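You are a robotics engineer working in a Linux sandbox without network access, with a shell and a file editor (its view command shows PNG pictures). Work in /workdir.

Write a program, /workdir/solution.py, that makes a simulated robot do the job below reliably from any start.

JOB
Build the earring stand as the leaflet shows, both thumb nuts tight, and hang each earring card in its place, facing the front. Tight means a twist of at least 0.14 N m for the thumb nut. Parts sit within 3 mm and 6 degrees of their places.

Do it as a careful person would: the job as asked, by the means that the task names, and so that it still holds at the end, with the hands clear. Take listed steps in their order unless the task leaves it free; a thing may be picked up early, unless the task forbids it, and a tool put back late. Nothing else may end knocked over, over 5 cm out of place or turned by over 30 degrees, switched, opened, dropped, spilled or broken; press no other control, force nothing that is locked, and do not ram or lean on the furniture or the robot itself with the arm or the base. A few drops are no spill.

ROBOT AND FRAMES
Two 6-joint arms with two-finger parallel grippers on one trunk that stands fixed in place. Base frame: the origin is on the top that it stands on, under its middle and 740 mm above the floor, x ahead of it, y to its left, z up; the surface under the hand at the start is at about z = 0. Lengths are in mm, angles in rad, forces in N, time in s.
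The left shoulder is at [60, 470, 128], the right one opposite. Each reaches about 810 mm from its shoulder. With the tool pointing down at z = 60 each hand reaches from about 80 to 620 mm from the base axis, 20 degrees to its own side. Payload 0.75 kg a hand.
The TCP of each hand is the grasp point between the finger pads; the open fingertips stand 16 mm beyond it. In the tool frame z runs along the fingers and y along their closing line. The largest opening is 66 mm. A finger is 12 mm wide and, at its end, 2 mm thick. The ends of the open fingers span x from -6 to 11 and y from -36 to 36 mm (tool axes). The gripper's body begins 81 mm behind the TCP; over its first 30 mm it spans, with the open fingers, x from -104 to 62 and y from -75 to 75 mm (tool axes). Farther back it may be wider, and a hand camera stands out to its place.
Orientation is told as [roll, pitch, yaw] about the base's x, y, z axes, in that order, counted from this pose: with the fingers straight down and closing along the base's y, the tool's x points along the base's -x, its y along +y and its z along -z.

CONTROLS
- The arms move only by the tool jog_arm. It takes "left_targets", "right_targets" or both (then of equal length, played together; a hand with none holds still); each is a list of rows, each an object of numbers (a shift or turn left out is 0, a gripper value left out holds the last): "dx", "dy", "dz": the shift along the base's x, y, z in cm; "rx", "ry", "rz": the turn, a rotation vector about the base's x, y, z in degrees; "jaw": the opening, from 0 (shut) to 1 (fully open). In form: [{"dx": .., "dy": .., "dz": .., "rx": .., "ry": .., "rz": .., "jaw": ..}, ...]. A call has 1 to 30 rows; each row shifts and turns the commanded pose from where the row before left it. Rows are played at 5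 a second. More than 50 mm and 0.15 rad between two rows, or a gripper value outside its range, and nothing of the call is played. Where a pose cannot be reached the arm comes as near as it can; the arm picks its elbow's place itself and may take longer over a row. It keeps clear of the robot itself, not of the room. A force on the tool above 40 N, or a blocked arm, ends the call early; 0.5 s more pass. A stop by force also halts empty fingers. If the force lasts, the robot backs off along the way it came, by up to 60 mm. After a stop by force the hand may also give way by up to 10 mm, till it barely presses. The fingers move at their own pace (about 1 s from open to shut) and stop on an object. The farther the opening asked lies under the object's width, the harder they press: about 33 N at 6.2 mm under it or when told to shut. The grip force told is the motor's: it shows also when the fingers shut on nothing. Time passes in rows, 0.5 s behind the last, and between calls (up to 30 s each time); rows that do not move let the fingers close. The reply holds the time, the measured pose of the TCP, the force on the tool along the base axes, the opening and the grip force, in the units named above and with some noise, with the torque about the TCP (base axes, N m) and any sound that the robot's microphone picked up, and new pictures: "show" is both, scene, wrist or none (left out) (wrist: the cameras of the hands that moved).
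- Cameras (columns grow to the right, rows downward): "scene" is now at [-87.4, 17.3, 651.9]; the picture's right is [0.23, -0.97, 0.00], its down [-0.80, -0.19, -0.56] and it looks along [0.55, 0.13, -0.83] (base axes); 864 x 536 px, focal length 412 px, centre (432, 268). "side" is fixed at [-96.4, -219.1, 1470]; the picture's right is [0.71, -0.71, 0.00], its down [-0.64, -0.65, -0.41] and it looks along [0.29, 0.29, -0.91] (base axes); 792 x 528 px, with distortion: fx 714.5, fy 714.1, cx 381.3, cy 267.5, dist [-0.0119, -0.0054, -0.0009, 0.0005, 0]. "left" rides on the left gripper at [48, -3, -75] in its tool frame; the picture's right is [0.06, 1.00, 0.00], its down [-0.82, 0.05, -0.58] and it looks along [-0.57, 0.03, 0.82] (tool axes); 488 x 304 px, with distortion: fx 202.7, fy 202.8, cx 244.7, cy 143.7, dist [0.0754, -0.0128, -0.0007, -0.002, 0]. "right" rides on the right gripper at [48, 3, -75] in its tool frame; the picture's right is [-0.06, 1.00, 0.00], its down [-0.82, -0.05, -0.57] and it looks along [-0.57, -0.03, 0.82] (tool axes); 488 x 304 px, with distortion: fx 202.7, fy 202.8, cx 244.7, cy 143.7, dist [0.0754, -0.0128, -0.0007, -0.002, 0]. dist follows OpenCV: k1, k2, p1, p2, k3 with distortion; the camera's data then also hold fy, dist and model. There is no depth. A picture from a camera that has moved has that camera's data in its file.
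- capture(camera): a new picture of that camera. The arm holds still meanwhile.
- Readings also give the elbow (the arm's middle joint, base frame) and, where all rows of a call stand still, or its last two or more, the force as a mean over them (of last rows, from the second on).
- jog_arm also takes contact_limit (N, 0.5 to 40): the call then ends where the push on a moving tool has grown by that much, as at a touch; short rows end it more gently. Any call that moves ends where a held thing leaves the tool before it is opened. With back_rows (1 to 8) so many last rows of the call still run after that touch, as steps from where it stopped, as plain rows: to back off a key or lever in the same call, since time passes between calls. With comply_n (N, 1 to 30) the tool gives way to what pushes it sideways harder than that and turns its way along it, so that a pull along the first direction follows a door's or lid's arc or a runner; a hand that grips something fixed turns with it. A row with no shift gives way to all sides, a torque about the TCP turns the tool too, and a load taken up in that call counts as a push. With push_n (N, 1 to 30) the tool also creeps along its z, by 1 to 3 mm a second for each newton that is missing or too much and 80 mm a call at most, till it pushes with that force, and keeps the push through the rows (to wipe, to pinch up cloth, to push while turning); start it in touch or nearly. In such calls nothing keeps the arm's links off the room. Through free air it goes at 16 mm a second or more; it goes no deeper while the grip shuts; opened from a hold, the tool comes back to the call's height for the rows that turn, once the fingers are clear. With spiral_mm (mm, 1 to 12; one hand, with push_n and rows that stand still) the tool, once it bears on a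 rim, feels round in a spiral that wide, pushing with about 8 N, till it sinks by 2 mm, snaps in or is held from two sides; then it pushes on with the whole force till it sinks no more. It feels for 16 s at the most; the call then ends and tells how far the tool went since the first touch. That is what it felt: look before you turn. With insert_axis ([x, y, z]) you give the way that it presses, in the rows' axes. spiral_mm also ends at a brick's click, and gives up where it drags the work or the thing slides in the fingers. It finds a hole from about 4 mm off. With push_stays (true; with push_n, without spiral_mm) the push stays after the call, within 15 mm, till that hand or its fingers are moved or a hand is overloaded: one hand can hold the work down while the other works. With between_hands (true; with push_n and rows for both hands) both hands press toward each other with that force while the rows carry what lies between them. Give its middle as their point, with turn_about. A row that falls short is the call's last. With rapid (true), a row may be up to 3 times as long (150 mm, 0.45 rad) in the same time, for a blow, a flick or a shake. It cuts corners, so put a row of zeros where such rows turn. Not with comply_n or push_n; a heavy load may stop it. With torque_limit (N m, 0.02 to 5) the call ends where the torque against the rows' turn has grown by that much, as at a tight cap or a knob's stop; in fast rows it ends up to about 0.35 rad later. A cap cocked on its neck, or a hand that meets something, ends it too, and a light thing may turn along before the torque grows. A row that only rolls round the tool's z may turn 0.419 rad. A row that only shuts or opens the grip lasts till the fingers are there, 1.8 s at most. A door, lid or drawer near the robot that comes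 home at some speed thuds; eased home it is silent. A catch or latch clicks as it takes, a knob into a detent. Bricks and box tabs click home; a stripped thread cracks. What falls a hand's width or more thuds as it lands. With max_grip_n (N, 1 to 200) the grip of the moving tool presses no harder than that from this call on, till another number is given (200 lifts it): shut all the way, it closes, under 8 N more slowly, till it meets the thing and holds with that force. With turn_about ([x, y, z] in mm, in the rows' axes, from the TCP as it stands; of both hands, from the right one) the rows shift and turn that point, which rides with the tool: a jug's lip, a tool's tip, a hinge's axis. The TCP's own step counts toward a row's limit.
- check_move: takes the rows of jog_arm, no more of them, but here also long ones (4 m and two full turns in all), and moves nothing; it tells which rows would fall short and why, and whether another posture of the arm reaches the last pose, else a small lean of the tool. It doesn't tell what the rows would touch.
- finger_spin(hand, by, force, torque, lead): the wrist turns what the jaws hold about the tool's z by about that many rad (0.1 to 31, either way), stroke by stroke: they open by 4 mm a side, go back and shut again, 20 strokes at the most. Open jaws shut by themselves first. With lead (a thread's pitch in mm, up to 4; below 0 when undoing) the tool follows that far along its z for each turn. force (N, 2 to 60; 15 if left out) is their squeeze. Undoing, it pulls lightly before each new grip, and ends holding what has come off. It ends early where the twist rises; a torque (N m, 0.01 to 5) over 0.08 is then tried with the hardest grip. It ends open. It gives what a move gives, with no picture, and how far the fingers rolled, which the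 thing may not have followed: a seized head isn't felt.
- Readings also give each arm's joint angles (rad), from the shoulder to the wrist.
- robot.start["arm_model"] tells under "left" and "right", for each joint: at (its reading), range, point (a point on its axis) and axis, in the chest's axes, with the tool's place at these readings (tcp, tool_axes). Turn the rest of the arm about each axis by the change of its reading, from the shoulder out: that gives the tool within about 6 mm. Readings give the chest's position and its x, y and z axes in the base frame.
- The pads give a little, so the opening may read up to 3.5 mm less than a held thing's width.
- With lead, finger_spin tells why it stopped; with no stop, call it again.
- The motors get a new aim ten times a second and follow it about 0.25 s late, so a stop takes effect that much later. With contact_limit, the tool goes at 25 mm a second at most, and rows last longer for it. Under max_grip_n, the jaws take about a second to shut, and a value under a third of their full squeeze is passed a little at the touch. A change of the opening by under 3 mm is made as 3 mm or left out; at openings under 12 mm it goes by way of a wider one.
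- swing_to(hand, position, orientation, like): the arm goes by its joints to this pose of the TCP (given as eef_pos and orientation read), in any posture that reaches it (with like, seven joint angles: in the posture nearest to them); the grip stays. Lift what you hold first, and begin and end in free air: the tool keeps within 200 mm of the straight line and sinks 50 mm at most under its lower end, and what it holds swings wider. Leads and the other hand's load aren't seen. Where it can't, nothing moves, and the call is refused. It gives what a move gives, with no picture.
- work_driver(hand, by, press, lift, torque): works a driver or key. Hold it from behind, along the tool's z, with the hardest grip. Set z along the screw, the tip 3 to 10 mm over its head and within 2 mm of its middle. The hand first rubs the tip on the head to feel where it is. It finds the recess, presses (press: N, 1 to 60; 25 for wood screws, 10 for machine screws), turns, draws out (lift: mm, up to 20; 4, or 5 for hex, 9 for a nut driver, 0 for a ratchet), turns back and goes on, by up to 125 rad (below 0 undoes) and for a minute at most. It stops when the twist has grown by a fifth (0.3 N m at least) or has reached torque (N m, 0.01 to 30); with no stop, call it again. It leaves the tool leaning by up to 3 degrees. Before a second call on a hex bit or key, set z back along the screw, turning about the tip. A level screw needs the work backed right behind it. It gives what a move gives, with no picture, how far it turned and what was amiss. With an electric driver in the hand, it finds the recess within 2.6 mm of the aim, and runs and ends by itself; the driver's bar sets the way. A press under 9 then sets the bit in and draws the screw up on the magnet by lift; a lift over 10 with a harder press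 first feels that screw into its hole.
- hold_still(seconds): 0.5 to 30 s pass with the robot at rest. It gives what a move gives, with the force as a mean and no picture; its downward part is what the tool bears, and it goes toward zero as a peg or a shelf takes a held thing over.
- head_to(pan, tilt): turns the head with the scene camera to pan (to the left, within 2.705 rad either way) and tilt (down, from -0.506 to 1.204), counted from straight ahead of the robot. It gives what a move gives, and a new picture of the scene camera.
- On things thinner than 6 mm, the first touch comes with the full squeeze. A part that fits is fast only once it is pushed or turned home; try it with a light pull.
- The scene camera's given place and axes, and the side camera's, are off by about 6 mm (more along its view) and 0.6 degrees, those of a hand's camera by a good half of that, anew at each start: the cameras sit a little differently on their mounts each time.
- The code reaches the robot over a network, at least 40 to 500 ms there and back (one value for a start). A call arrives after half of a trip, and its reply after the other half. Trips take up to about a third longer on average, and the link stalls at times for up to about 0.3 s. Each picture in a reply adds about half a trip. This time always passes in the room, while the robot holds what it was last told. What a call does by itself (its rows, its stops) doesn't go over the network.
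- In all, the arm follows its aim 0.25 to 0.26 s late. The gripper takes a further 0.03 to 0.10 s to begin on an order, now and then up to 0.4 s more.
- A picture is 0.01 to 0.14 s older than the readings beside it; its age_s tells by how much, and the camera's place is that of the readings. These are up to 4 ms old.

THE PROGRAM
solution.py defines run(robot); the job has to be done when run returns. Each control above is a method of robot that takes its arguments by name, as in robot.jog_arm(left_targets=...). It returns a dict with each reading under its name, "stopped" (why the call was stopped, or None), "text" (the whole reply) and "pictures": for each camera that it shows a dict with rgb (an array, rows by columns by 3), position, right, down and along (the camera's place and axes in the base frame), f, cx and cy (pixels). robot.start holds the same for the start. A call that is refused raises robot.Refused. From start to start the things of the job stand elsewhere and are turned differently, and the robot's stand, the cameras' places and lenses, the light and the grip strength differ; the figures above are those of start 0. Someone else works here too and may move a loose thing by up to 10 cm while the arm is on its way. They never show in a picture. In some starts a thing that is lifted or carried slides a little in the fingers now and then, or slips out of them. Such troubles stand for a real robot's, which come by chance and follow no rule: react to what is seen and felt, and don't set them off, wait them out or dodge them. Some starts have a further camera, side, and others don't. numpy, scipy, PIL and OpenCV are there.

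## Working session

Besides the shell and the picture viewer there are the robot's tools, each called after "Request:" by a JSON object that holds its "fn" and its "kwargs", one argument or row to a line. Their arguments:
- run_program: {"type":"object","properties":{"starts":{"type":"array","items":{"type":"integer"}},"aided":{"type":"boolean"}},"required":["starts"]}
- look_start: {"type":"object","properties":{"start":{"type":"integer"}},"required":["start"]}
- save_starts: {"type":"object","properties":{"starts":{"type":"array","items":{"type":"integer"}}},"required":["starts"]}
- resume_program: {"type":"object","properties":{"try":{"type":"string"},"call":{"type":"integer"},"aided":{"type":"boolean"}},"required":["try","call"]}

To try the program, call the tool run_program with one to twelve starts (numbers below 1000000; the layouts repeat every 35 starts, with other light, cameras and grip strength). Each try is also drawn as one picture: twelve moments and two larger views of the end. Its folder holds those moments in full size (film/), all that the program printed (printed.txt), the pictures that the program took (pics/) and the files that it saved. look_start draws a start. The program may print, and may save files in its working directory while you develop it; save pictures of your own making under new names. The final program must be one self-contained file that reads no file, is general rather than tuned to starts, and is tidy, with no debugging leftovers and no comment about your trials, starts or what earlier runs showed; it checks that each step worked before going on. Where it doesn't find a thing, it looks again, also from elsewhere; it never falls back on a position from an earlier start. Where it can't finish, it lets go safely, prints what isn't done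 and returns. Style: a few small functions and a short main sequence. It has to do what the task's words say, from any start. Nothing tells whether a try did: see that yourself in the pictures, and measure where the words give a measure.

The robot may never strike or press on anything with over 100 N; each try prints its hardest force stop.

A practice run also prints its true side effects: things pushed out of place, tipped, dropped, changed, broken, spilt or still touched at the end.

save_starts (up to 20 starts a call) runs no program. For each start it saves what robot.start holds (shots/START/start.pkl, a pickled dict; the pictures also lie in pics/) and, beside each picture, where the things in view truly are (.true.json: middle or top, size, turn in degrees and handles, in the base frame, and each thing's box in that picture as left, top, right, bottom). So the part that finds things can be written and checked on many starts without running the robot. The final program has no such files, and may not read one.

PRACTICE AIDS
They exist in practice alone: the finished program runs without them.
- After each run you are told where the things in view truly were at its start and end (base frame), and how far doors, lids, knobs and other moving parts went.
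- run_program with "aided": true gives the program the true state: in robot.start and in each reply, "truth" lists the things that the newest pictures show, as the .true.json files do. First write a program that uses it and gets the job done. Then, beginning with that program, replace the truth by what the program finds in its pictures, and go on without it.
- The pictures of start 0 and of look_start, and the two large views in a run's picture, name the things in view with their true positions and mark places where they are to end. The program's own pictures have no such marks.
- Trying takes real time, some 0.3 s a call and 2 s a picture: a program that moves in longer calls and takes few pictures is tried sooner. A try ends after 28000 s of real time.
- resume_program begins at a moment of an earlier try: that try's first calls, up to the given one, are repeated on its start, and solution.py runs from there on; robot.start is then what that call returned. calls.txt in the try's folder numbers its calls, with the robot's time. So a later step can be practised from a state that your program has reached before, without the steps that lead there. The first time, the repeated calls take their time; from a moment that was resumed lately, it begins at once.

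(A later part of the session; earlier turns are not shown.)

```bash
cd /workdir; cat src/p_main.py src/m_search.py
```

```text
# ---------------------------------------------------------------- the job

def fit_side(cell, side, x):
    bring_upright(cell, side)
    if side.frame != "tool":
        take_side(cell, side)
        park_vise(cell)
    seat_side(cell, side, x)


def fit_nut(cell, nut, x):
    if nut.frame != "stand":
        bring_upright(cell, nut)
        if nut.frame != "tool":
            take_nut(cell, nut)
        start_nut(cell, nut, x)
    if not tighten_nut(cell, nut, x):
        print("Not done: a thumb nut slips in the fingers before it is tight")


def fit_bar(cell, bar):
    for _ in range(4):
        bring_upright(cell, bar)
        if bar.frame != "tool":
            bar.at, grip, bar.seat = bar_grip(cell, bar)
            take_bar(cell, bar, grip)
            park_vise(cell)
        seat_bar(cell, bar)
        if bar_is_seated(cell, bar):
            return
    raise Trouble(f"the {bar.name} does not sit in both notches")


def fit_card(cell, card):
    for _ in range(5):
        bring_upright(cell, card)
        if card.frame != "tool":
            take_card(cell, card, card_grip(cell, card))
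            park_vise(cell)
        hang_card(cell, card)
        cell.track("stand")
        if card_is_hung(cell, card, 1.7):
            return
    raise Trouble(f"the {card.name} card does not hang in its place")


def straighten_row(cell, cards, depth=4):
    for card in cards:
        set_card_back(cell, card, depth)


def check_row(cell, cards):
    """Sees to it that a row of cards hangs in place and straight."""
    for depth in (5.5, 7, 7, 7):
        amiss, leans = stray_cards(cell, cards), [tilt(card.at) for card in cards]
        if not amiss and np.median(leans) < 3.5 and max(leans) < 5.5:
            return
        for card in amiss:
            attempt(cell, fit_card, card)
        straighten_row(cell, cards, depth)
    print("Not done: a row of cards may not hang straight")


def check_sign(cell, sign):
    """Sees to it that the sign is upright and down in its notches."""
    if sign.frame != "stand" or sign.sought_at is not None:
        fit_bar(cell, sign)
    for _ in range(5):
        erect = sign_is_upright(cell, sign)
        if not erect:
            straighten_sign(cell, sign)
        if not bar_is_seated(cell, sign):
            fit_bar(cell, sign)
        elif erect:
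            return
    print("Not done: the sign may not stand upright")


def regroup(cell, part, again):
    """After a trouble: looks round, and notes whether the part has to be sought or to be gripped anew."""
    here = cell.world.where()[:3, 3]
    if part and part.frame == "tool" and cell.arm.width < 0.5:
        part.frame, part.at = part.taken_from
        back = cell.middle(part) - here
        part.sought_at = here + unit(back) * min(norm(back), 110)
    cell.go(cell.world.where() @ pose((0, 0, -25)))
    cell.right.grip(0 if cell.right.width < 10 else cell.right.width)
    if 0.5 < cell.right.width < 10:
        look_closely(cell, part, [])
        return
    cell.look()
    if not cell.held() or vise_is_out(cell) or cell.observe("stand", 1.5) < 0.45:
        cell.travel(pose(MIDAIR) @ DOWN)
        park_vise(cell)
        look_round(cell)
    if not part or part.sought_at is not None or (part.name, part.frame) == ("nut", "stand"):
        return
    if part.frame != "tool" and (again or part.frame not in World.FLAT):
        part.sought_at = cell.middle(part)
    elif again and not part.askew:
        part.askew = True
        if part.name != "nut":
            find_vise(cell, passing(part, inv(part.at), cell.arm.width)[2])


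class Failure(Exception):
    """A step has been tried as often as is of use."""


def attempt(cell, step, *arguments):
    """Does a step; after a trouble, takes stock and tries again."""
    part = arguments[0] if arguments and isinstance(arguments[0], Part) else None
    for k in range(6):
        try:
            if k:
                regroup(cell, part, k > 1)
            return step(cell, *arguments)
        except (Trouble, cell.robot.Refused) as trouble:
            reason = trouble
            print("Trouble:", trouble)
    raise Failure(reason)


def let_go(cell):
    """Puts down what the hands hold and takes them out of the way."""
    for part in cell.held():
        set_down(cell, part)
    cell.travel(pose(ASIDE) @ DOWN, jaw=66)
    if 0.5 < cell.right.width < 10:
        cell.right.swing(pose((220, -20, 230)) @ DOWN, None)
        cell.right.send([row(np.r_[0, 0, -10, 0, 0, 0])] * 20, contact_limit=4)
        cell.right.grip(66)
        clear_view(cell.right, PARKED)
    park_vise(cell)


def steps(cell):
    """The job in the leaflet's order: what each step is called, its function and its arguments."""
    sides, sign, cards = (SIDE_X, -SIDE_X), cell.named("sign")[0], {colour: cell.named(colour) for colour in CARDS}
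    bars = cell.named("rail") + [sign]
    rows = {k: [cards[colour].pop(0) for colour in CARD_ROWS[k]] for k in (2, 1, 0)}
    job = [*[("a side", fit_side, side, x) for side, x in zip(cell.named("side"), sides)],
           *[("a thumb nut", fit_nut, nut, x) for nut, x in zip(cell.named("nut"), sides)],
           *[("a " + bar.name, fit_bar, bar) for bar in bars], ("fetching the tray", fetch_tray)]
    for bar, (y, z) in zip(bars, NOTCHES):
        bar.seat = pose((0, y, TOP + z - 14))
    for k, hung in rows.items():
        for column, card in enumerate(hung):
            card.seat = card_seat(column, k)
            job.append((f"a {card.name} card", fit_card, card))
        job += [("straightening a row", straighten_row, hung), ("checking a row", check_row, hung)]
        job += [("checking the sign", check_sign, sign)] * (k == 2)
    job += [("putting the tray back", return_tray), *[("checking a row", check_row, rows[k]) for k in (2, 1)]]
    return job + [("checking the sign", check_sign, sign), ("clearing the hands", let_go)]


def run(robot):
    cell, job = Cell(robot), [("the whole job",)]
    try:
        survey(cell)
        job = steps(cell)
        while job:
            attempt(cell, *job[0][1:])
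            job.pop(0)
    except (Trouble, Failure, robot.Refused) as reason:
        print(f"Not done: {', '.join(step[0] for step in job)} ({reason})")
        with suppress(Trouble, robot.Refused):
            let_go(cell)
# ---------------------------------------------------------------- finding a part that has fallen

TINTS = np.array([[1, 1, 1], [-1, 1, 0], [0, -1, 1]]).T / (1.2, 0.07, 0.07)  # log colour to brightness and two tints
HALF_TURNS = [np.diag([*signs, 1.]) for signs in ((1, 1, 1), (1, -1, -1), (-1, 1, -1), (-1, -1, 1))]


def directed_edges(level):
    """For eight directions, how sharply an image steps at each pixel; soft grain and shade count for little."""
    y, x = np.mgrid[-6:7, -6:7]
    maps = []
    for turn in np.arange(8) * np.pi / 8:
        across, along = x * np.cos(turn) + y * np.sin(turn), y * np.cos(turn) - x * np.sin(turn)
        kernels = [across * np.exp(-0.5 * (across / width) ** 2 - along ** 2 / 10) for width in (0.8, 1.7)]
        sharp, soft = (cv2.filter2D(level.astype(np.float32), -1, k / (k * across).sum()) for k in kernels)
        maps.append(np.sqrt(np.maximum((sharp * (sharp - soft)).mean(2), 0)))
    return np.array(maps)


class Sight:
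    """A picture as evidence for a missing part: its colour, and edges that the known bodies do not explain."""

    def __init__(self, view, bodies, colour):
        self.view, self.bodies, self.to_view = view, bodies, inv(view.pose).astype(np.float32)
        face, body, planes, colours = view.draw(bodies)
        self.near = (planes[face] * view.rays(np.indices(view.size).T)).sum(-1).astype(np.float32)
        hidden = np.array([shape.faces[0][2] in (MASK, PAPER) for shape, _ in bodies] + [False])[body[face]]
        free = cv2.erode((view.valid & ~hidden).astype(np.uint8), np.ones((9, 9))) > 0
        seen, expected = np.log(view.light), colours[face]
        found = directed_edges(seen)
        faint = 0.006 + 2 * np.median(found.max(0)[free])
        found = found ** 2 / (found ** 2 + faint ** 2) * (found / (found.max(0) + 1e-6)) ** 3
        drawn = directed_edges(np.random.default_rng(0).random((len(planes), 6))[face])
        drawn = (drawn > 0.03) & (drawn > 0.5 * drawn.max(0))
        new = [free & (cv2.dilate(edges.astype(np.uint8), np.ones((3, 3))) == 0) for edges in drawn]
        seen = seen - np.median((seen - expected)[free], 0)
        misfit = [norm((seen - c) @ TINTS, axis=-1) for c in (expected, np.log(np.array(colour) * 0.85 + 18))]
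        tint = (np.minimum(cv2.erode(misfit[0], np.ones((3, 3))), 3.5) - np.minimum(misfit[1], 4)) / 3
        inside = (0.6 * np.clip(tint, -0.5, 1) - 0.3 * (found.max(0) - 0.15)) * free
        self.maps = {}
        for blur in (4, 2, 1):
            maps = [cv2.dilate(edges * ok, np.ones((blur // 2 * 2 + 1,) * 2)) for edges, ok in zip(found, new)]
            maps = [m - (cv2.blur(m, (25, 25)) + 0.08) * ok for m, ok in zip(maps, new)]
            self.maps[blur] = np.array([cv2.GaussianBlur(m, (0, 0), blur * 0.6) for m in [*maps, inside]], np.float32)

    def evidence(self, points, directions, blur):
        """How well points (x, y, z along the last axis but one) go with edges in these directions, or with a face."""
        x, y, z = np.moveaxis(self.to_view[:3, :3] @ points + self.to_view[:3, 3:], -2, 0)
        dx, dy, dz = np.moveaxis(self.to_view[:3, :3] @ directions, -2, 0)
        near = 1 / np.maximum(z, NEAR)
        x, y = x * near, y * near
        kind = np.rint(np.arctan2(dx - x * dz, y * dz - dy) * np.float32(8 / np.pi)).astype(np.int32) & 7
        u, v = (np.clip(a * np.float32(f) + np.float32(c + 0.5), 0, n - 1).astype(np.int32)
                for a, f, c, n in zip((x, y), self.view.focal, self.view.centre, self.view.size))
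        return self.maps[blur][np.where(directions.any(-2), kind, 8), v, u] * (self.near[v, u] < near * 1.02)


class Probes:
    """Points on a shape's sharp edges, with their directions and the faces beside them, and points within its faces."""

    def __init__(self, shape, count):
        e = np.array([edge for edge in shape.edges if edge[2] @ edge[3] < 0.87])
        lengths = np.cumsum(norm(e[:, 1] - e[:, 0], axis=1))
        at = np.interp((np.arange(count) + 0.5) / count * lengths[-1], np.r_[0, lengths], np.arange(len(e) + 1))
        e = e[at.astype(int)]
        points = e[:, 0] + (at % 1)[:, None] * (e[:, 1] - e[:, 0])
        inner = points.mean(0) + (points[::3] - points.mean(0)) * np.resize([0.85, 0.6, 0.75, 0.4], (len(e[::3]), 1))
        self.points, self.directions, *self.normals = (
            np.r_[a, b].T.astype(np.float32) for a, b in
            ((points, inner), (unit(e[:, 1] - e[:, 0]), 0 * inner), (e[:, 2], 0 * inner + 1), (e[:, 3], 0 * inner - 1)))

    def facing(self, eyes):
        return np.any([eyes @ n > (n * self.points).sum(0) for n in self.normals], 0)

    def marks(self, poses, sights, blur):
        turns, shifts = poses[:, :3, :3], poses[:, :3, 3:]
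        points, directions = turns @ self.points + shifts, turns @ self.directions
        return sum(sight.evidence(points, directions, blur)
                   * self.facing(((sight.view.pose[:3, 3:] - shifts) * turns).sum(1).astype(np.float32))
                   for sight in sights).mean(1)


def many(turns, shifts):
    poses = np.tile(np.eye(4, dtype=np.float32), (len(shifts), 1, 1))
    poses[:, :3, :3], poses[:, :3, 3] = turns.as_matrix(), shifts
    return poses


def random_turns(size, count, rng):
    """Ways in which a thing of this size may lie, lean or stand; lying is the most likely."""
    faces = Rotation.from_euler("xy", [(0, 90), (90, 0), (0, 0), (0, -90), (-90, 0), (180, 0)], degrees=True)
    lying = faces[rng.choice(6, count, p=np.tile(size ** -0.7, 2) / 2 / (size ** -0.7).sum())]
    tilts = rng.normal(size=(count, 3)) * rng.choice([0.03, 0.15, 0.45], (count, 1))
    return Rotation.from_rotvec(tilts) * Rotation.from_euler("z", rng.uniform(0, 2 * np.pi, (count, 1))) * lying


def rough_poses(sights, probes, turns, centre, reach, step=4):
    """For each turn, the best place on a grid round the centre."""
    rim, span = int(norm(probes.points, axis=0).max() / step) + 2, 2 * reach // step
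    size, corner = (2 * rim + 14, span + 2 * rim, span + 2 * rim), np.r_[centre[:2] - reach - rim * step, 0]
    grid = (np.indices(size).reshape(3, -1)[::-1] * step + corner[:, None]).astype(np.float32)
    kinds = np.array([pose(rpy=(0, up, turn))[:3, 0] for up, count in ((0, 8), (40, 4), (-40, 4), (90, 1))
                      for turn in np.arange(count) * 180 / count] + [np.zeros(3)], np.float32)
    volumes = np.array([(200 / len(sights) * sum(sight.evidence(grid, kind[:, None], 4) for sight in sights))
                        .astype(np.int16).reshape(size) for kind in kinds])
    shifts = []
    for turn in turns.as_matrix():
        cells = np.rint(turn @ probes.points / step).astype(int)
        kind = np.where(probes.directions.any(0), abs(kinds @ turn @ probes.directions).argmax(0), -1)
        offset, total = np.array([rim, rim, -cells[2].min()]), np.zeros((14, span, span), np.int16)
        for k, x, y, z in np.c_[kind, cells.T + offset][probes.facing(turn[2] * 300)]:
            total += volumes[k, z:z + 14, y:y + span, x:x + span]
        shifts.append(corner + step * (np.unravel_index(total.argmax(), total.shape)[::-1] + offset))
    return many(turns, shifts)


def likely_poses(shape, sights, reliefs, centre, reach, count=4000):
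    """The poses of a shape that go best with the sights and rest on something."""
    rng, middle, size = np.random.default_rng(len(sights)), pose(shape.middle), np.ptp(shape.points, axis=0)
    few, more = (Probes(shape.at(inv(middle)), number) for number in (60, 180))
    levers = np.hypot(np.roll(size, 1), np.roll(size, 2)) / 2

    def marks(poses, probes, blur):
        points = np.moveaxis(poses[:, :3, :3] @ few.points + poses[:, :3, 3:], 1, 2)
        amiss = np.maximum(reliefs[0].lift(points) - 14, 0) + np.maximum(-reliefs[1].lift(points, 4) - 3, 0)
        batches = np.array_split(poses, len(poses) // 500 + 1)
        return np.concatenate([probes.marks(batch, sights, blur) for batch in batches]) - amiss / 50

    poses = rough_poses(sights, few, random_turns(size, count, rng), centre, reach)
    poses = poses[np.argsort(-marks(poses, few, 4))]
    for keep, probes, blur, rounds in ((300, few, 4, 3), (100, few, 2, 6), (8, more, 2, 5), (12, more, 1, 14)):
        coarse = np.c_[poses[:, :3, 3] / 12, poses[:, :3, :2].reshape(-1, 6) * 2]
        poses = poses[np.sort(np.unique(np.rint(coarse), axis=0, return_index=True)[1])[:keep]]
        if keep == 8:
            poses = (poses[:, None] @ np.float32(HALF_TURNS)).reshape(-1, 4, 4)
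        for _ in range(rounds):
            steps = rng.normal(size=(len(poses), 50, 6)) * rng.choice([0.3, 1, 2.5], (len(poses), 50, 1)) * blur
            steps = (steps * rng.choice([0, 1], steps.shape) * (np.arange(50) > 0)[:, None]).reshape(-1, 6)
            changes = many(Rotation.from_rotvec(steps[:, 3:] / levers), steps[:, :3] * (size / 100 + 0.6))
            tries = np.repeat(poses, 50, 0) @ changes
            found = marks(tries, probes, blur).reshape(-1, 50)
            poses = tries[np.arange(len(poses)) * 50 + found.argmax(1)]
        poses = poses[np.argsort(-found.max(1))]
    return list(poses[:10] @ inv(middle))


def sights_of(cell, part, point, distance, count):
    """Looks at a point from as many sides as the hand can get to, from farther off where it lacks room."""
    relief, tools, sights = cell.relief(), [], []
    for azimuth in np.arange(count) * 360 / count + distance:
        for farther in (0, 50, 100):
            ways = [looking_at(point, distance + farther, azimuth + aside, up, 24)
                    for up in (58, 68) for aside in (0, -20, 20)]
            marks = np.array([cell.awkwardness(way, 66, relief) for way in ways]) + (0, 1, 1, 2, 3, 3)
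            if marks.min() < 20:
                tools.append(ways[marks.argmin()])
                break
    for tool in sorted(tools, key=lambda tool: cell.leaning(tool)[1][5]):
        with suppress(Trouble):
            cell.travel(tool, jaw=66)
        cell.look(*World.FLAT)
        others = cell.bodies([other for other in cell.parts if other is not part])
        sights.append(Sight(cell.picture(), others, part.shape.faces[0][2]))
    return sights


def refined(shape, m, sights):
    """Fits a shape to the sights one after the other; tells how well its edges and colours match, and its pose."""
    cov, scores, weights = spread(3, 4), [0], [10]
    for sight in sights:
        fit = Fit(sight.view, shape, inv(sight.view.pose) @ m, cov, sight.bodies)
        if fit.share > 0.35:
            m, cov = sight.view.pose @ fit.pose, fit.cov + spread(1.2, 0.7)
        scores.append(fit.share + likeness(sight.view, shape, fit.pose, sight.bodies))
        weights.append(fit.count)
    return np.average(scores, weights=weights), m


def look_closely(cell, part, sights):
    """Finds a part's exact pose from near by, also if it lies the other way round; tells how well it fits."""
    middle, size = pose(part.shape.middle), norm(np.ptp(part.shape.points, axis=0))
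    near = sights_of(cell, part, cell.middle(part), 150 + size / 3, 5)
    guesses = [cell.where(part) @ middle @ turn @ inv(middle) for turn in HALF_TURNS]
    if sights:
        guesses += likely_poses(part.shape, sights + near, supports(cell, part), cell.middle(part), 24, 12000)
    score, m = max((refined(part.shape, m, near) for m in guesses), key=lambda item: item[0])
    cell.world.put("stray", m, 2, 2)
    part.frame, part.at = "stray", np.eye(4)
    sights += near
    return score


def supports(cell, part):
    """The reliefs that a part cannot lie under, and that it may rest on."""
    loose = [other for other in cell.parts if other.name not in ("base", "rack", "tray")]
    return [cell.relief(loose), cell.relief([part])]


def search(cell, part):
    """Finds a part that is not where it should be: round where it was lost, then round the other things."""
    sights, home, best = [], cell.where(part), (0.75, None)
    for centre in (part.sought_at, part.sought_at, *[cell.world.where(frame)[:3, 3] for frame in World.FLAT]):
        part.frame, part.at = "table", home
        sights += sights_of(cell, part, np.r_[centre[:2], 20], 300 + len(sights), 6)
        guesses = [home, *likely_poses(part.shape, sights, supports(cell, part), centre, 180)]
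        part.at = max((refined(part.shape, m, sights) for m in guesses), key=lambda item: item[0])[1]
        best = max(best, (look_closely(cell, part, sights), cell.where(part)), key=lambda item: item[0])
        if best[0] > 0.9:
            break
    if best[1] is None:
        raise Trouble(f"the {part.name} is not to be found")
    cell.world.put("stray", best[1], 2, 2)
    part.sought_at = None
```

```bash
cd /workdir; cat src/f_cell.py src/j_bars.py
```

```text
# ---------------------------------------------------------------- the hand among the parts

class Part:
    """A thing with its pose in a frame: the stand, the rack, the tray, the table or the tool.
    Only the firm ones, which can neither slide nor lean, serve to find that frame."""

    def __init__(self, name, shape, frame, at=np.eye(4)):
        self.name, self.shape, self.frame, self.at, self.firm = name, shape, frame, at, name not in CARDS
        self.seat, self.taken_from, self.sought_at, self.askew = None, None, None, False


class Relief:
    """The height of (shape, pose) pairs as seen from above, on a grid."""

    CORNER, STEP, SIZE = np.array([-100, -400]), 2, np.array([430, 630])

    def __init__(self, bodies):
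        height = np.zeros(self.SIZE, np.float32)
        for shape, m in bodies:
            for corners, normal, _ in shape.faces:
                corners, n = place(m, corners), m[:3, :3] @ normal
                grid = (corners[:, :2] - self.CORNER) / self.STEP
                (i0, j0), (i1, j1) = np.clip([grid.min(0), grid.max(0) + 2], 0, self.SIZE).astype(int)
                if n[2] > 0.03 and i1 > i0 and j1 > j0:
                    inside = np.zeros((i1 - i0, j1 - j0), np.uint8)
                    cv2.fillPoly(inside, [np.rint((grid - (i0, j0))[:, ::-1] * 16).astype(np.int32)], 1, shift=4)
                    i, j = np.ogrid[i0:i1, j0:j1]
                    z = corners[0, 2] - ((i - grid[0, 0]) * n[0] + (j - grid[0, 1]) * n[1]) * self.STEP / n[2]
                    np.maximum(height[i, j], np.minimum(z, corners[:, 2].max()) * inside, out=height[i0:i1, j0:j1])
        self.maps = {0: height}

    def under(self, points, margin=0):
        """The greatest height within the margin of each point."""
        if margin not in self.maps:
            disc = cv2.getStructuringElement(cv2.MORPH_ELLIPSE, (margin // self.STEP * 2 + 1,) * 2)
            self.maps[margin] = cv2.dilate(self.maps[0], disc)
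        grid = np.clip(np.rint((points[..., :2] - self.CORNER) / self.STEP), 0, self.SIZE - 1).astype(int)
        return self.maps[margin][grid[..., 0], grid[..., 1]]

    def lift(self, points, margin=0):
        """How far the points must rise to be above everything within the margin."""
        return (self.under(points, margin) - points[..., 2]).max(-1)


class Cell:
    """The left arm, which does the work, its camera, the right arm and all the parts."""

    def __init__(self, robot):
        self.robot, self.arm, self.right = robot, Arm(robot, "left"), Arm(robot, "right")
        self.world, self.parts, self.view, self.tray_trail = World(self.arm), [], None, []

    def add(self, *part):
        self.parts.append(Part(*part))
        return self.parts[-1]

    def named(self, name):
        return [part for part in self.parts if part.name == name]

    def where(self, part):
        return self.world.where(part.frame) @ part.at

    def middle(self, part):
        return place(self.where(part), part.shape.middle)

    def within(self, part, frame):
        return inv(self.world.where(frame)) @ self.where(part)

    def hand_over(self, part, frame):
        part.at, part.frame = self.within(part, frame), frame

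    def bodies(self, parts):
        frames = {frame: self.world.seen(frame) for frame in {part.frame for part in parts}}
        return [(fingers(self.arm.width), self.world.seen("tool"))] + [(p.shape, frames[p.frame] @ p.at) for p in parts]

    def look(self, *frames):
        """Takes a hand picture and refines the places of these frames."""
        self.view = View(self.robot.capture(camera="left")["pictures"]["left"])
        self.world.forget_play()
        for frame in frames:
            self.observe(frame)

    def picture(self):
        """The last hand picture, with the camera's place as it is now known."""
        self.view.pose = self.world.where("camera")
        return self.view

    def observe(self, frame, slack=0, least=0.45):
        """Refines a frame's place from the last picture, seeking also farther off; tells how well it was seen."""
        world, before, results = self.world, (self.world.x, self.world.cov), []
        if frame == "tool":
            return world.observe(self.picture(), frame, fingers(self.arm.width, RUBBER), [], least)
        firm = [part for part in self.parts if part.frame == frame and (part.firm or frame == "stray")]
        shape = sum((part.shape.at(part.at) for part in firm), Shape())
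        others = self.bodies([part for part in self.parts if part not in firm])
        for mm, toll in ((slack, 0), (4, 0.03), (10, 0.06)):
            world.x, world.cov = (array.copy() for array in before)
            world.loosen(frame, mm, mm * 0.4)
            share = world.observe(self.picture(), frame, shape, others, least + toll)
            results.append((share - toll, world.x, world.cov))
        share, world.x, world.cov = max(results, key=lambda result: result[0])
        return share

    def track(self, frame):
        """Takes a hand picture in which this frame has to be found."""
        self.look()
        if self.observe(frame, 1.5, 0.38) < 0.38:
            raise Trouble(f"the {frame} is not where it was")

    def seize(self, part, width, slack=1.5, force=200):
        """Shuts the fingers on a part that is this thick; if the right hand holds it, that lets go."""
        opened = self.arm.width
        self.arm.grip(0, force)
        if abs(self.arm.width - width) > slack:
            self.arm.grip(opened)
            raise Trouble(f"the {part.name} is not between the fingers")
        if self.right.width < 10:
            self.right.grip(40)
        part.taken_from, part.askew = (part.frame, part.at), False
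        self.hand_over(part, "tool")

    def rock_free(self, pivot, turn):
        """Lifts the held part out of a slot in which it can bind, rocking it about a pivot."""
        hand = inv(pivot) @ self.world.where()
        rocked = [raised(pivot @ pose(rpy=np.array(turn) * (-1) ** k) @ hand, 2 * k) for k in range(1, 9)]
        self.go(*rocked, speed=2, pressing=True)
        self.go(raised(pivot @ hand, 22), speed=6)

    def release(self, part, width, frame, at):
        self.arm.grip(width)
        part.frame, part.at = frame, at

    def locate(self, part, cov, least=0.45, guesses=()):
        """Refines a part's pose within its frame from the last picture; if it fits badly, further guesses are tried."""
        frame, others = self.world.seen(part.frame), self.bodies([p for p in self.parts if p is not part])
        best = Fit(self.picture(), part.shape, frame @ part.at, cov, others)
        for guess in guesses if best.share < 0.55 else ():
            fit = Fit(self.view, part.shape, frame @ guess, cov, others)
            best = fit if fit.share > max(best.share + 0.04, 0.48) else best
        if best.share >= least:
            part.at = inv(frame) @ best.pose
        return best.share >= least

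    def locate_held(self, part, least=0.4, swivel=21):
        """A held part can slide and swivel between the pads."""
        slips = [inv(TIP) @ pose((0, 0, out), (0, turn, 0)) @ TIP @ part.at
                 for turn in sorted(range(-swivel, swivel + 1, 7), key=abs) for out in (0, 5)[:1 + (abs(turn) < 25)]]
        return self.locate(part, moved(spread((2, 0.4, 2), (1, 2.5, 0.7)), inv(part.at) @ inv(TIP)), least, slips[1:])

    def straight(self, target, end):
        """Poses along the straight way from the arm's goal to a target with the joint angles end."""
        start, here = self.arm.goal, self.world.tool_at(self.arm.goal)[:3, 3]
        count = int(max(norm(target[:3, 3] - here) / 20, abs(end - start).max() / 0.2)) + 1
        poses = []
        for share in np.linspace(0, 1, count + 1):
            poses.append(self.world.tool_at(start + share * (end - start)))
            poses[-1][:3, 3] = here + share * (target[:3, 3] - here)
        return poses

    def leaning(self, tool):
        """The pose itself or, where it is out of reach, with the fingers leant outward; and its joint angles."""
        tips = tool @ inv(TIP)
        axis = unit(np.cross(tips[:3, 3] - self.arm.shoulder, (0, 0, 1)))
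        for lean in np.radians(np.arange(0, 40, 3)):
            leant = from_vec(np.r_[0, 0, 0, axis * lean]) @ tips
            leant[:3, 3] = tips[:3, 3]
            try:
                return leant @ TIP, self.world.joints(leant @ TIP)
            except Trouble:
                continue
        raise Trouble("a pose is out of the arm's reach")

    def play(self, poses, speed, **options):
        path = np.array([self.arm.goal] + [self.leaning(m)[1] for m in poses])
        path[:, 5] = np.clip(np.unwrap(path[:, 5]), *(self.arm.range[5] * 0.997))
        self.arm.follow(self.arm.paced(path[1:], speed), **options)

    def go(self, *targets, speed=15, **options):
        """Short straight moves through the targets."""
        poses = [self.world.tool_at(self.arm.goal)]
        for target in targets:
            start, step = poses[-1], to_vec(inv(poses[-1]) @ target)
            count = int(max(norm(step[:3]) / 20, norm(step[3:]) / 0.2)) + 1
            poses += [start @ from_vec(step * (k + 1) / count) for k in range(count)]
        self.play(poses[1:], speed, **options)

    def settle(self, target, mm):
        """Goes to the target, and again until the tool rests within about mm of it."""
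        nudge = 0
        for leeway in (1, 1, 1.3, 1.6, 2):
            self.go(target, nudge=nudge)
            if norm(difference(target, self.world.where())[:3] * (1, 1, 0.6)) < mm * leeway:
                return
            nudge = nudge + np.clip(0.4 * self.arm.missed, -0.003, 0.003)
        if self.world.where()[2, 3] > target[2, 3] + 8:
            raise Trouble("the hand is blocked")

    def relief(self, but=()):
        return Relief([(p.shape, self.where(p)) for p in self.parts if p.frame != "tool" and p not in but])

    def held(self):
        return [part for part in self.parts if part.frame == "tool"]

    def cleared(self, poses, width=0):
        """These poses, raised as far as the hand and its load need to be well above everything."""
        load = [place(part.at, part.shape.points) for part in self.held()]
        hand, relief = np.concatenate([hand_points(max(self.arm.width, width)), *load]), self.relief()
        return [raised(m, max(relief.lift(place(m, hand), 26) + 18, 0)) for m in poses]

    def travel(self, target, jaw=None, **options):
        """Goes to the target over everything that stands in the way: straight up, across, straight down."""
        poses = self.straight(*self.leaning(target))
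        need = np.array(self.cleared(poses, jaw or 0))[:, 2, 3]
        need = np.maximum(need, np.maximum(np.r_[need[1:], 0], np.r_[0, need[:-1]]))
        need = np.minimum(np.maximum.accumulate(need), np.maximum.accumulate(need[::-1])[::-1])
        up, down = ([raised(poses[k], z) for z in np.arange(0, need[k] - poses[k][2, 3], 25)] for k in (0, -1))
        across = [raised(m, z - m[2, 3]) for m, z in zip(poses, need)]
        self.play(up[1:] + across + down[::-1], 38, jaw=jaw, **options)

    def awkwardness(self, tool, width, relief):
        """A mark for a pose: the lean that it needs, a wrist near its limit and a lack of room count against it."""
        try:
            leant, q = self.leaning(tool)
        except Trouble:
            return 100
        cramped = sum(weight * (relief.lift(points, margin) + margin / 2 > 0)
                      for points in (place(leant, fingers(width).points), place(leant, PALM.points))
                      for margin, weight in ((0, 4), (2, 2), (4, 1), (8, 1), (12, 1), (18, 1)))
        strained = 12 * max(0.65 - q[2], 0) + 40 * max(abs(q[5]) - 2.8, 0) + abs(q[5]) / 9
        at_body = sum(max(room - norm(place(leant, PALM.points)[:, :2] - post, axis=1).min(), 0)
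                      for post, room in (((0, 0), 45), (self.arm.shoulder[:2], 88)))
        return np.degrees(norm(difference(leant, tool)[3:])) + 3 * cramped + strained + at_body

    def easiest(self, tools, width, marks=0, but=()):
        relief = self.relief(but)
        return tools[np.argmin(np.array([self.awkwardness(tool, width, relief) for tool in tools]) + marks)]

    def carrying(self, part, target):
        """The tool's pose that puts the held part at the target."""
        return target @ inv(part.at)


# ---------------------------------------------------------------- the bars: three rails and the sign

HALF_TURN = pose(rpy=(0, 0, 180))


def inspect(cell, point, distance=170):
    """Looks at a point of the stand from the front."""
    views = [cell.world.where("stand") @ looking_at(point, distance, azimuth, elevation)
             for azimuth, elevation in ((90, 45), (110, 45), (70, 45), (90, 55), (90, 65))]
    cell.travel(cell.easiest(views, 66, [0, 1, 1, 2, 4]), jaw=66)
    cell.track("stand")


def bar_grip(cell, bar):
    """The easiest way to take a bar by its middle and seat it: its pose, the grip and its place, either way round."""
    relief, ways = cell.relief([part for part in cell.parts if part.name in ("rack", "rail", "sign")]), []
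    for pitch in (0, -6, 6, -12, 12, -18, 18, -24, 24):
        grip = hand_at((0, 0, 8 if bar.name == "rail" else 23), 180, pitch)
        taking = [(cell.awkwardness(cell.where(bar) @ m @ grip, 0, relief), m) for m in (np.eye(4), HALF_TURN)]
        seating = [(cell.awkwardness(cell.world.where("stand") @ raised(bar.seat @ m @ grip, 20), 0, relief), m)
                   for m in (np.eye(4), HALF_TURN)]
        (a, turn), (b, way) = (min(marks, key=lambda mark: mark[0]) for marks in (taking, seating))
        ways.append((a + b + abs(pitch) / 4, bar.at @ turn, grip, bar.seat @ way))
    return min(ways, key=lambda way: way[0])[1:]


def take_bar(cell, bar, grip):
    """Takes an upright bar by its middle, keeping a little off the sign in the rack."""
    def at(x, height):
        return cell.world.where(bar.frame) @ pose((1, 0, height)) @ bar.at @ pose((x, 0, 0)) @ grip

    cell.travel(at(55, 30), jaw=11)
    cell.track(bar.frame)
    leaning = [bar.at @ pose(rpy=(lean, 0, 0)) for lean in (-6, 6)]
    if not cell.locate(bar, spread((0.1, 0.4, 0.3), (2, 0.1, 0.2)), 0.4, leaning):
        raise Trouble(f"the {bar.name} is not where it was")
    cell.go(at(0, 30))
    cell.track(bar.frame)
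    cell.settle(at(0, bar.shape.points[:, 2].max() / 2 + 7), 1.3)
    cell.settle(at(0, 0), 2)
    cell.seize(bar, 2.3)
    if bar.taken_from[0] == "stand":
        cell.rock_free(raised(cell.where(bar), 7), (3, 0, 0))
    else:
        cell.go(raised(cell.world.where(), 22))


def seat_bar(cell, bar):
    """Sets the bar down astride the sides, beside their notches, and draws it across them until it has dropped in."""
    def at(*offset):
        return cell.carrying(bar, cell.world.where("stand") @ bar.seat @ pose(offset))

    def height():
        return (inv(bar.seat) @ cell.within(bar, "stand"))[2, 3]

    cell.travel(at(40, -4, 32))
    cell.track("stand")
    for _ in range(4):
        cell.go(at(0, -4, 26))
        cell.track("stand")
        for x in (0, -2.5, 2.5, -5, 5, 0):
            cell.settle(at(x, -4, 20), 1.2)
            cell.go(at(x, -4, 13), at(x + 3, -4, 11), at(x - 3, -4, 9), at(x, -4, 6), speed=2, pressing=True)
            if height() < 11.3:
                break
        beside, strokes = height(), ((-4, 0.5), (5, 1), (-5, 2), (5, 3), (-4, 4.5), (2, 6), (0, 10))
        cell.go(*[at(x, y, beside - down) for y, down in strokes], speed=2, pressing=True)
        if height() < max(beside - 5.5, 1.5):
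            break
    else:
        raise Trouble(f"the {bar.name} does not go into its notches")
    cell.go(at(x, 0, height()), pressing=True)
    cell.release(bar, 14, "stand", bar.seat)
    bar.firm = False
    cell.go(raised(cell.world.where(), 35))


def bar_is_seated(cell, bar):
    """Whether a look, or else a second one, shows both ends of a bar down in their notches."""
    for distance in (170, 195):
        bar.at = bar.seat
        inspect(cell, place(bar.seat, (0, 0, 10)), distance)
        seen = cell.locate(bar, spread((1.5, 0.7, 4), (2, 2, 0.3)))
        if seen and place(inv(bar.seat) @ bar.at, [(SIDE_X, 0, 0), (-SIDE_X, 0, 0)])[:, 2].max() < 3:
            bar.at, bar.firm = bar.seat, bar.name == "rail"
            return True
    if not seen:
        raise Trouble(f"the {bar.name} is not on the stand")
    return False


def sign_is_upright(cell, sign):
    sign.at = sign.seat
    inspect(cell, place(sign.seat, (0, 0, 20)))
    return cell.locate(sign, moved(spread((1, 0.5, 0.5), (4, 0.3, 0.3)), pose((0, 0, 6)))) and tilt(sign.at) < 3.5


def straighten_sign(cell, sign):
    """The sign can stay leaning in its notches; a grip on its top sets it upright."""
    grips = [sign.seat @ hand_at((0, 0, 39), yaw, pitch) for yaw in (0, 180) for pitch in (0, -10, 10, -20, 20)]
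    stand = cell.world.where("stand")
    grip = inv(stand) @ cell.easiest([stand @ grip for grip in grips], 20, [0, 1, 1, 2, 2] * 2, [sign])
    cell.travel(raised(stand @ grip, 20), jaw=20)
    cell.track("stand")
    cell.settle(cell.world.where("stand") @ grip, 1)
    cell.arm.grip(0)
    cell.arm.grip(20)
    cell.go(raised(cell.world.where(), 20))
```

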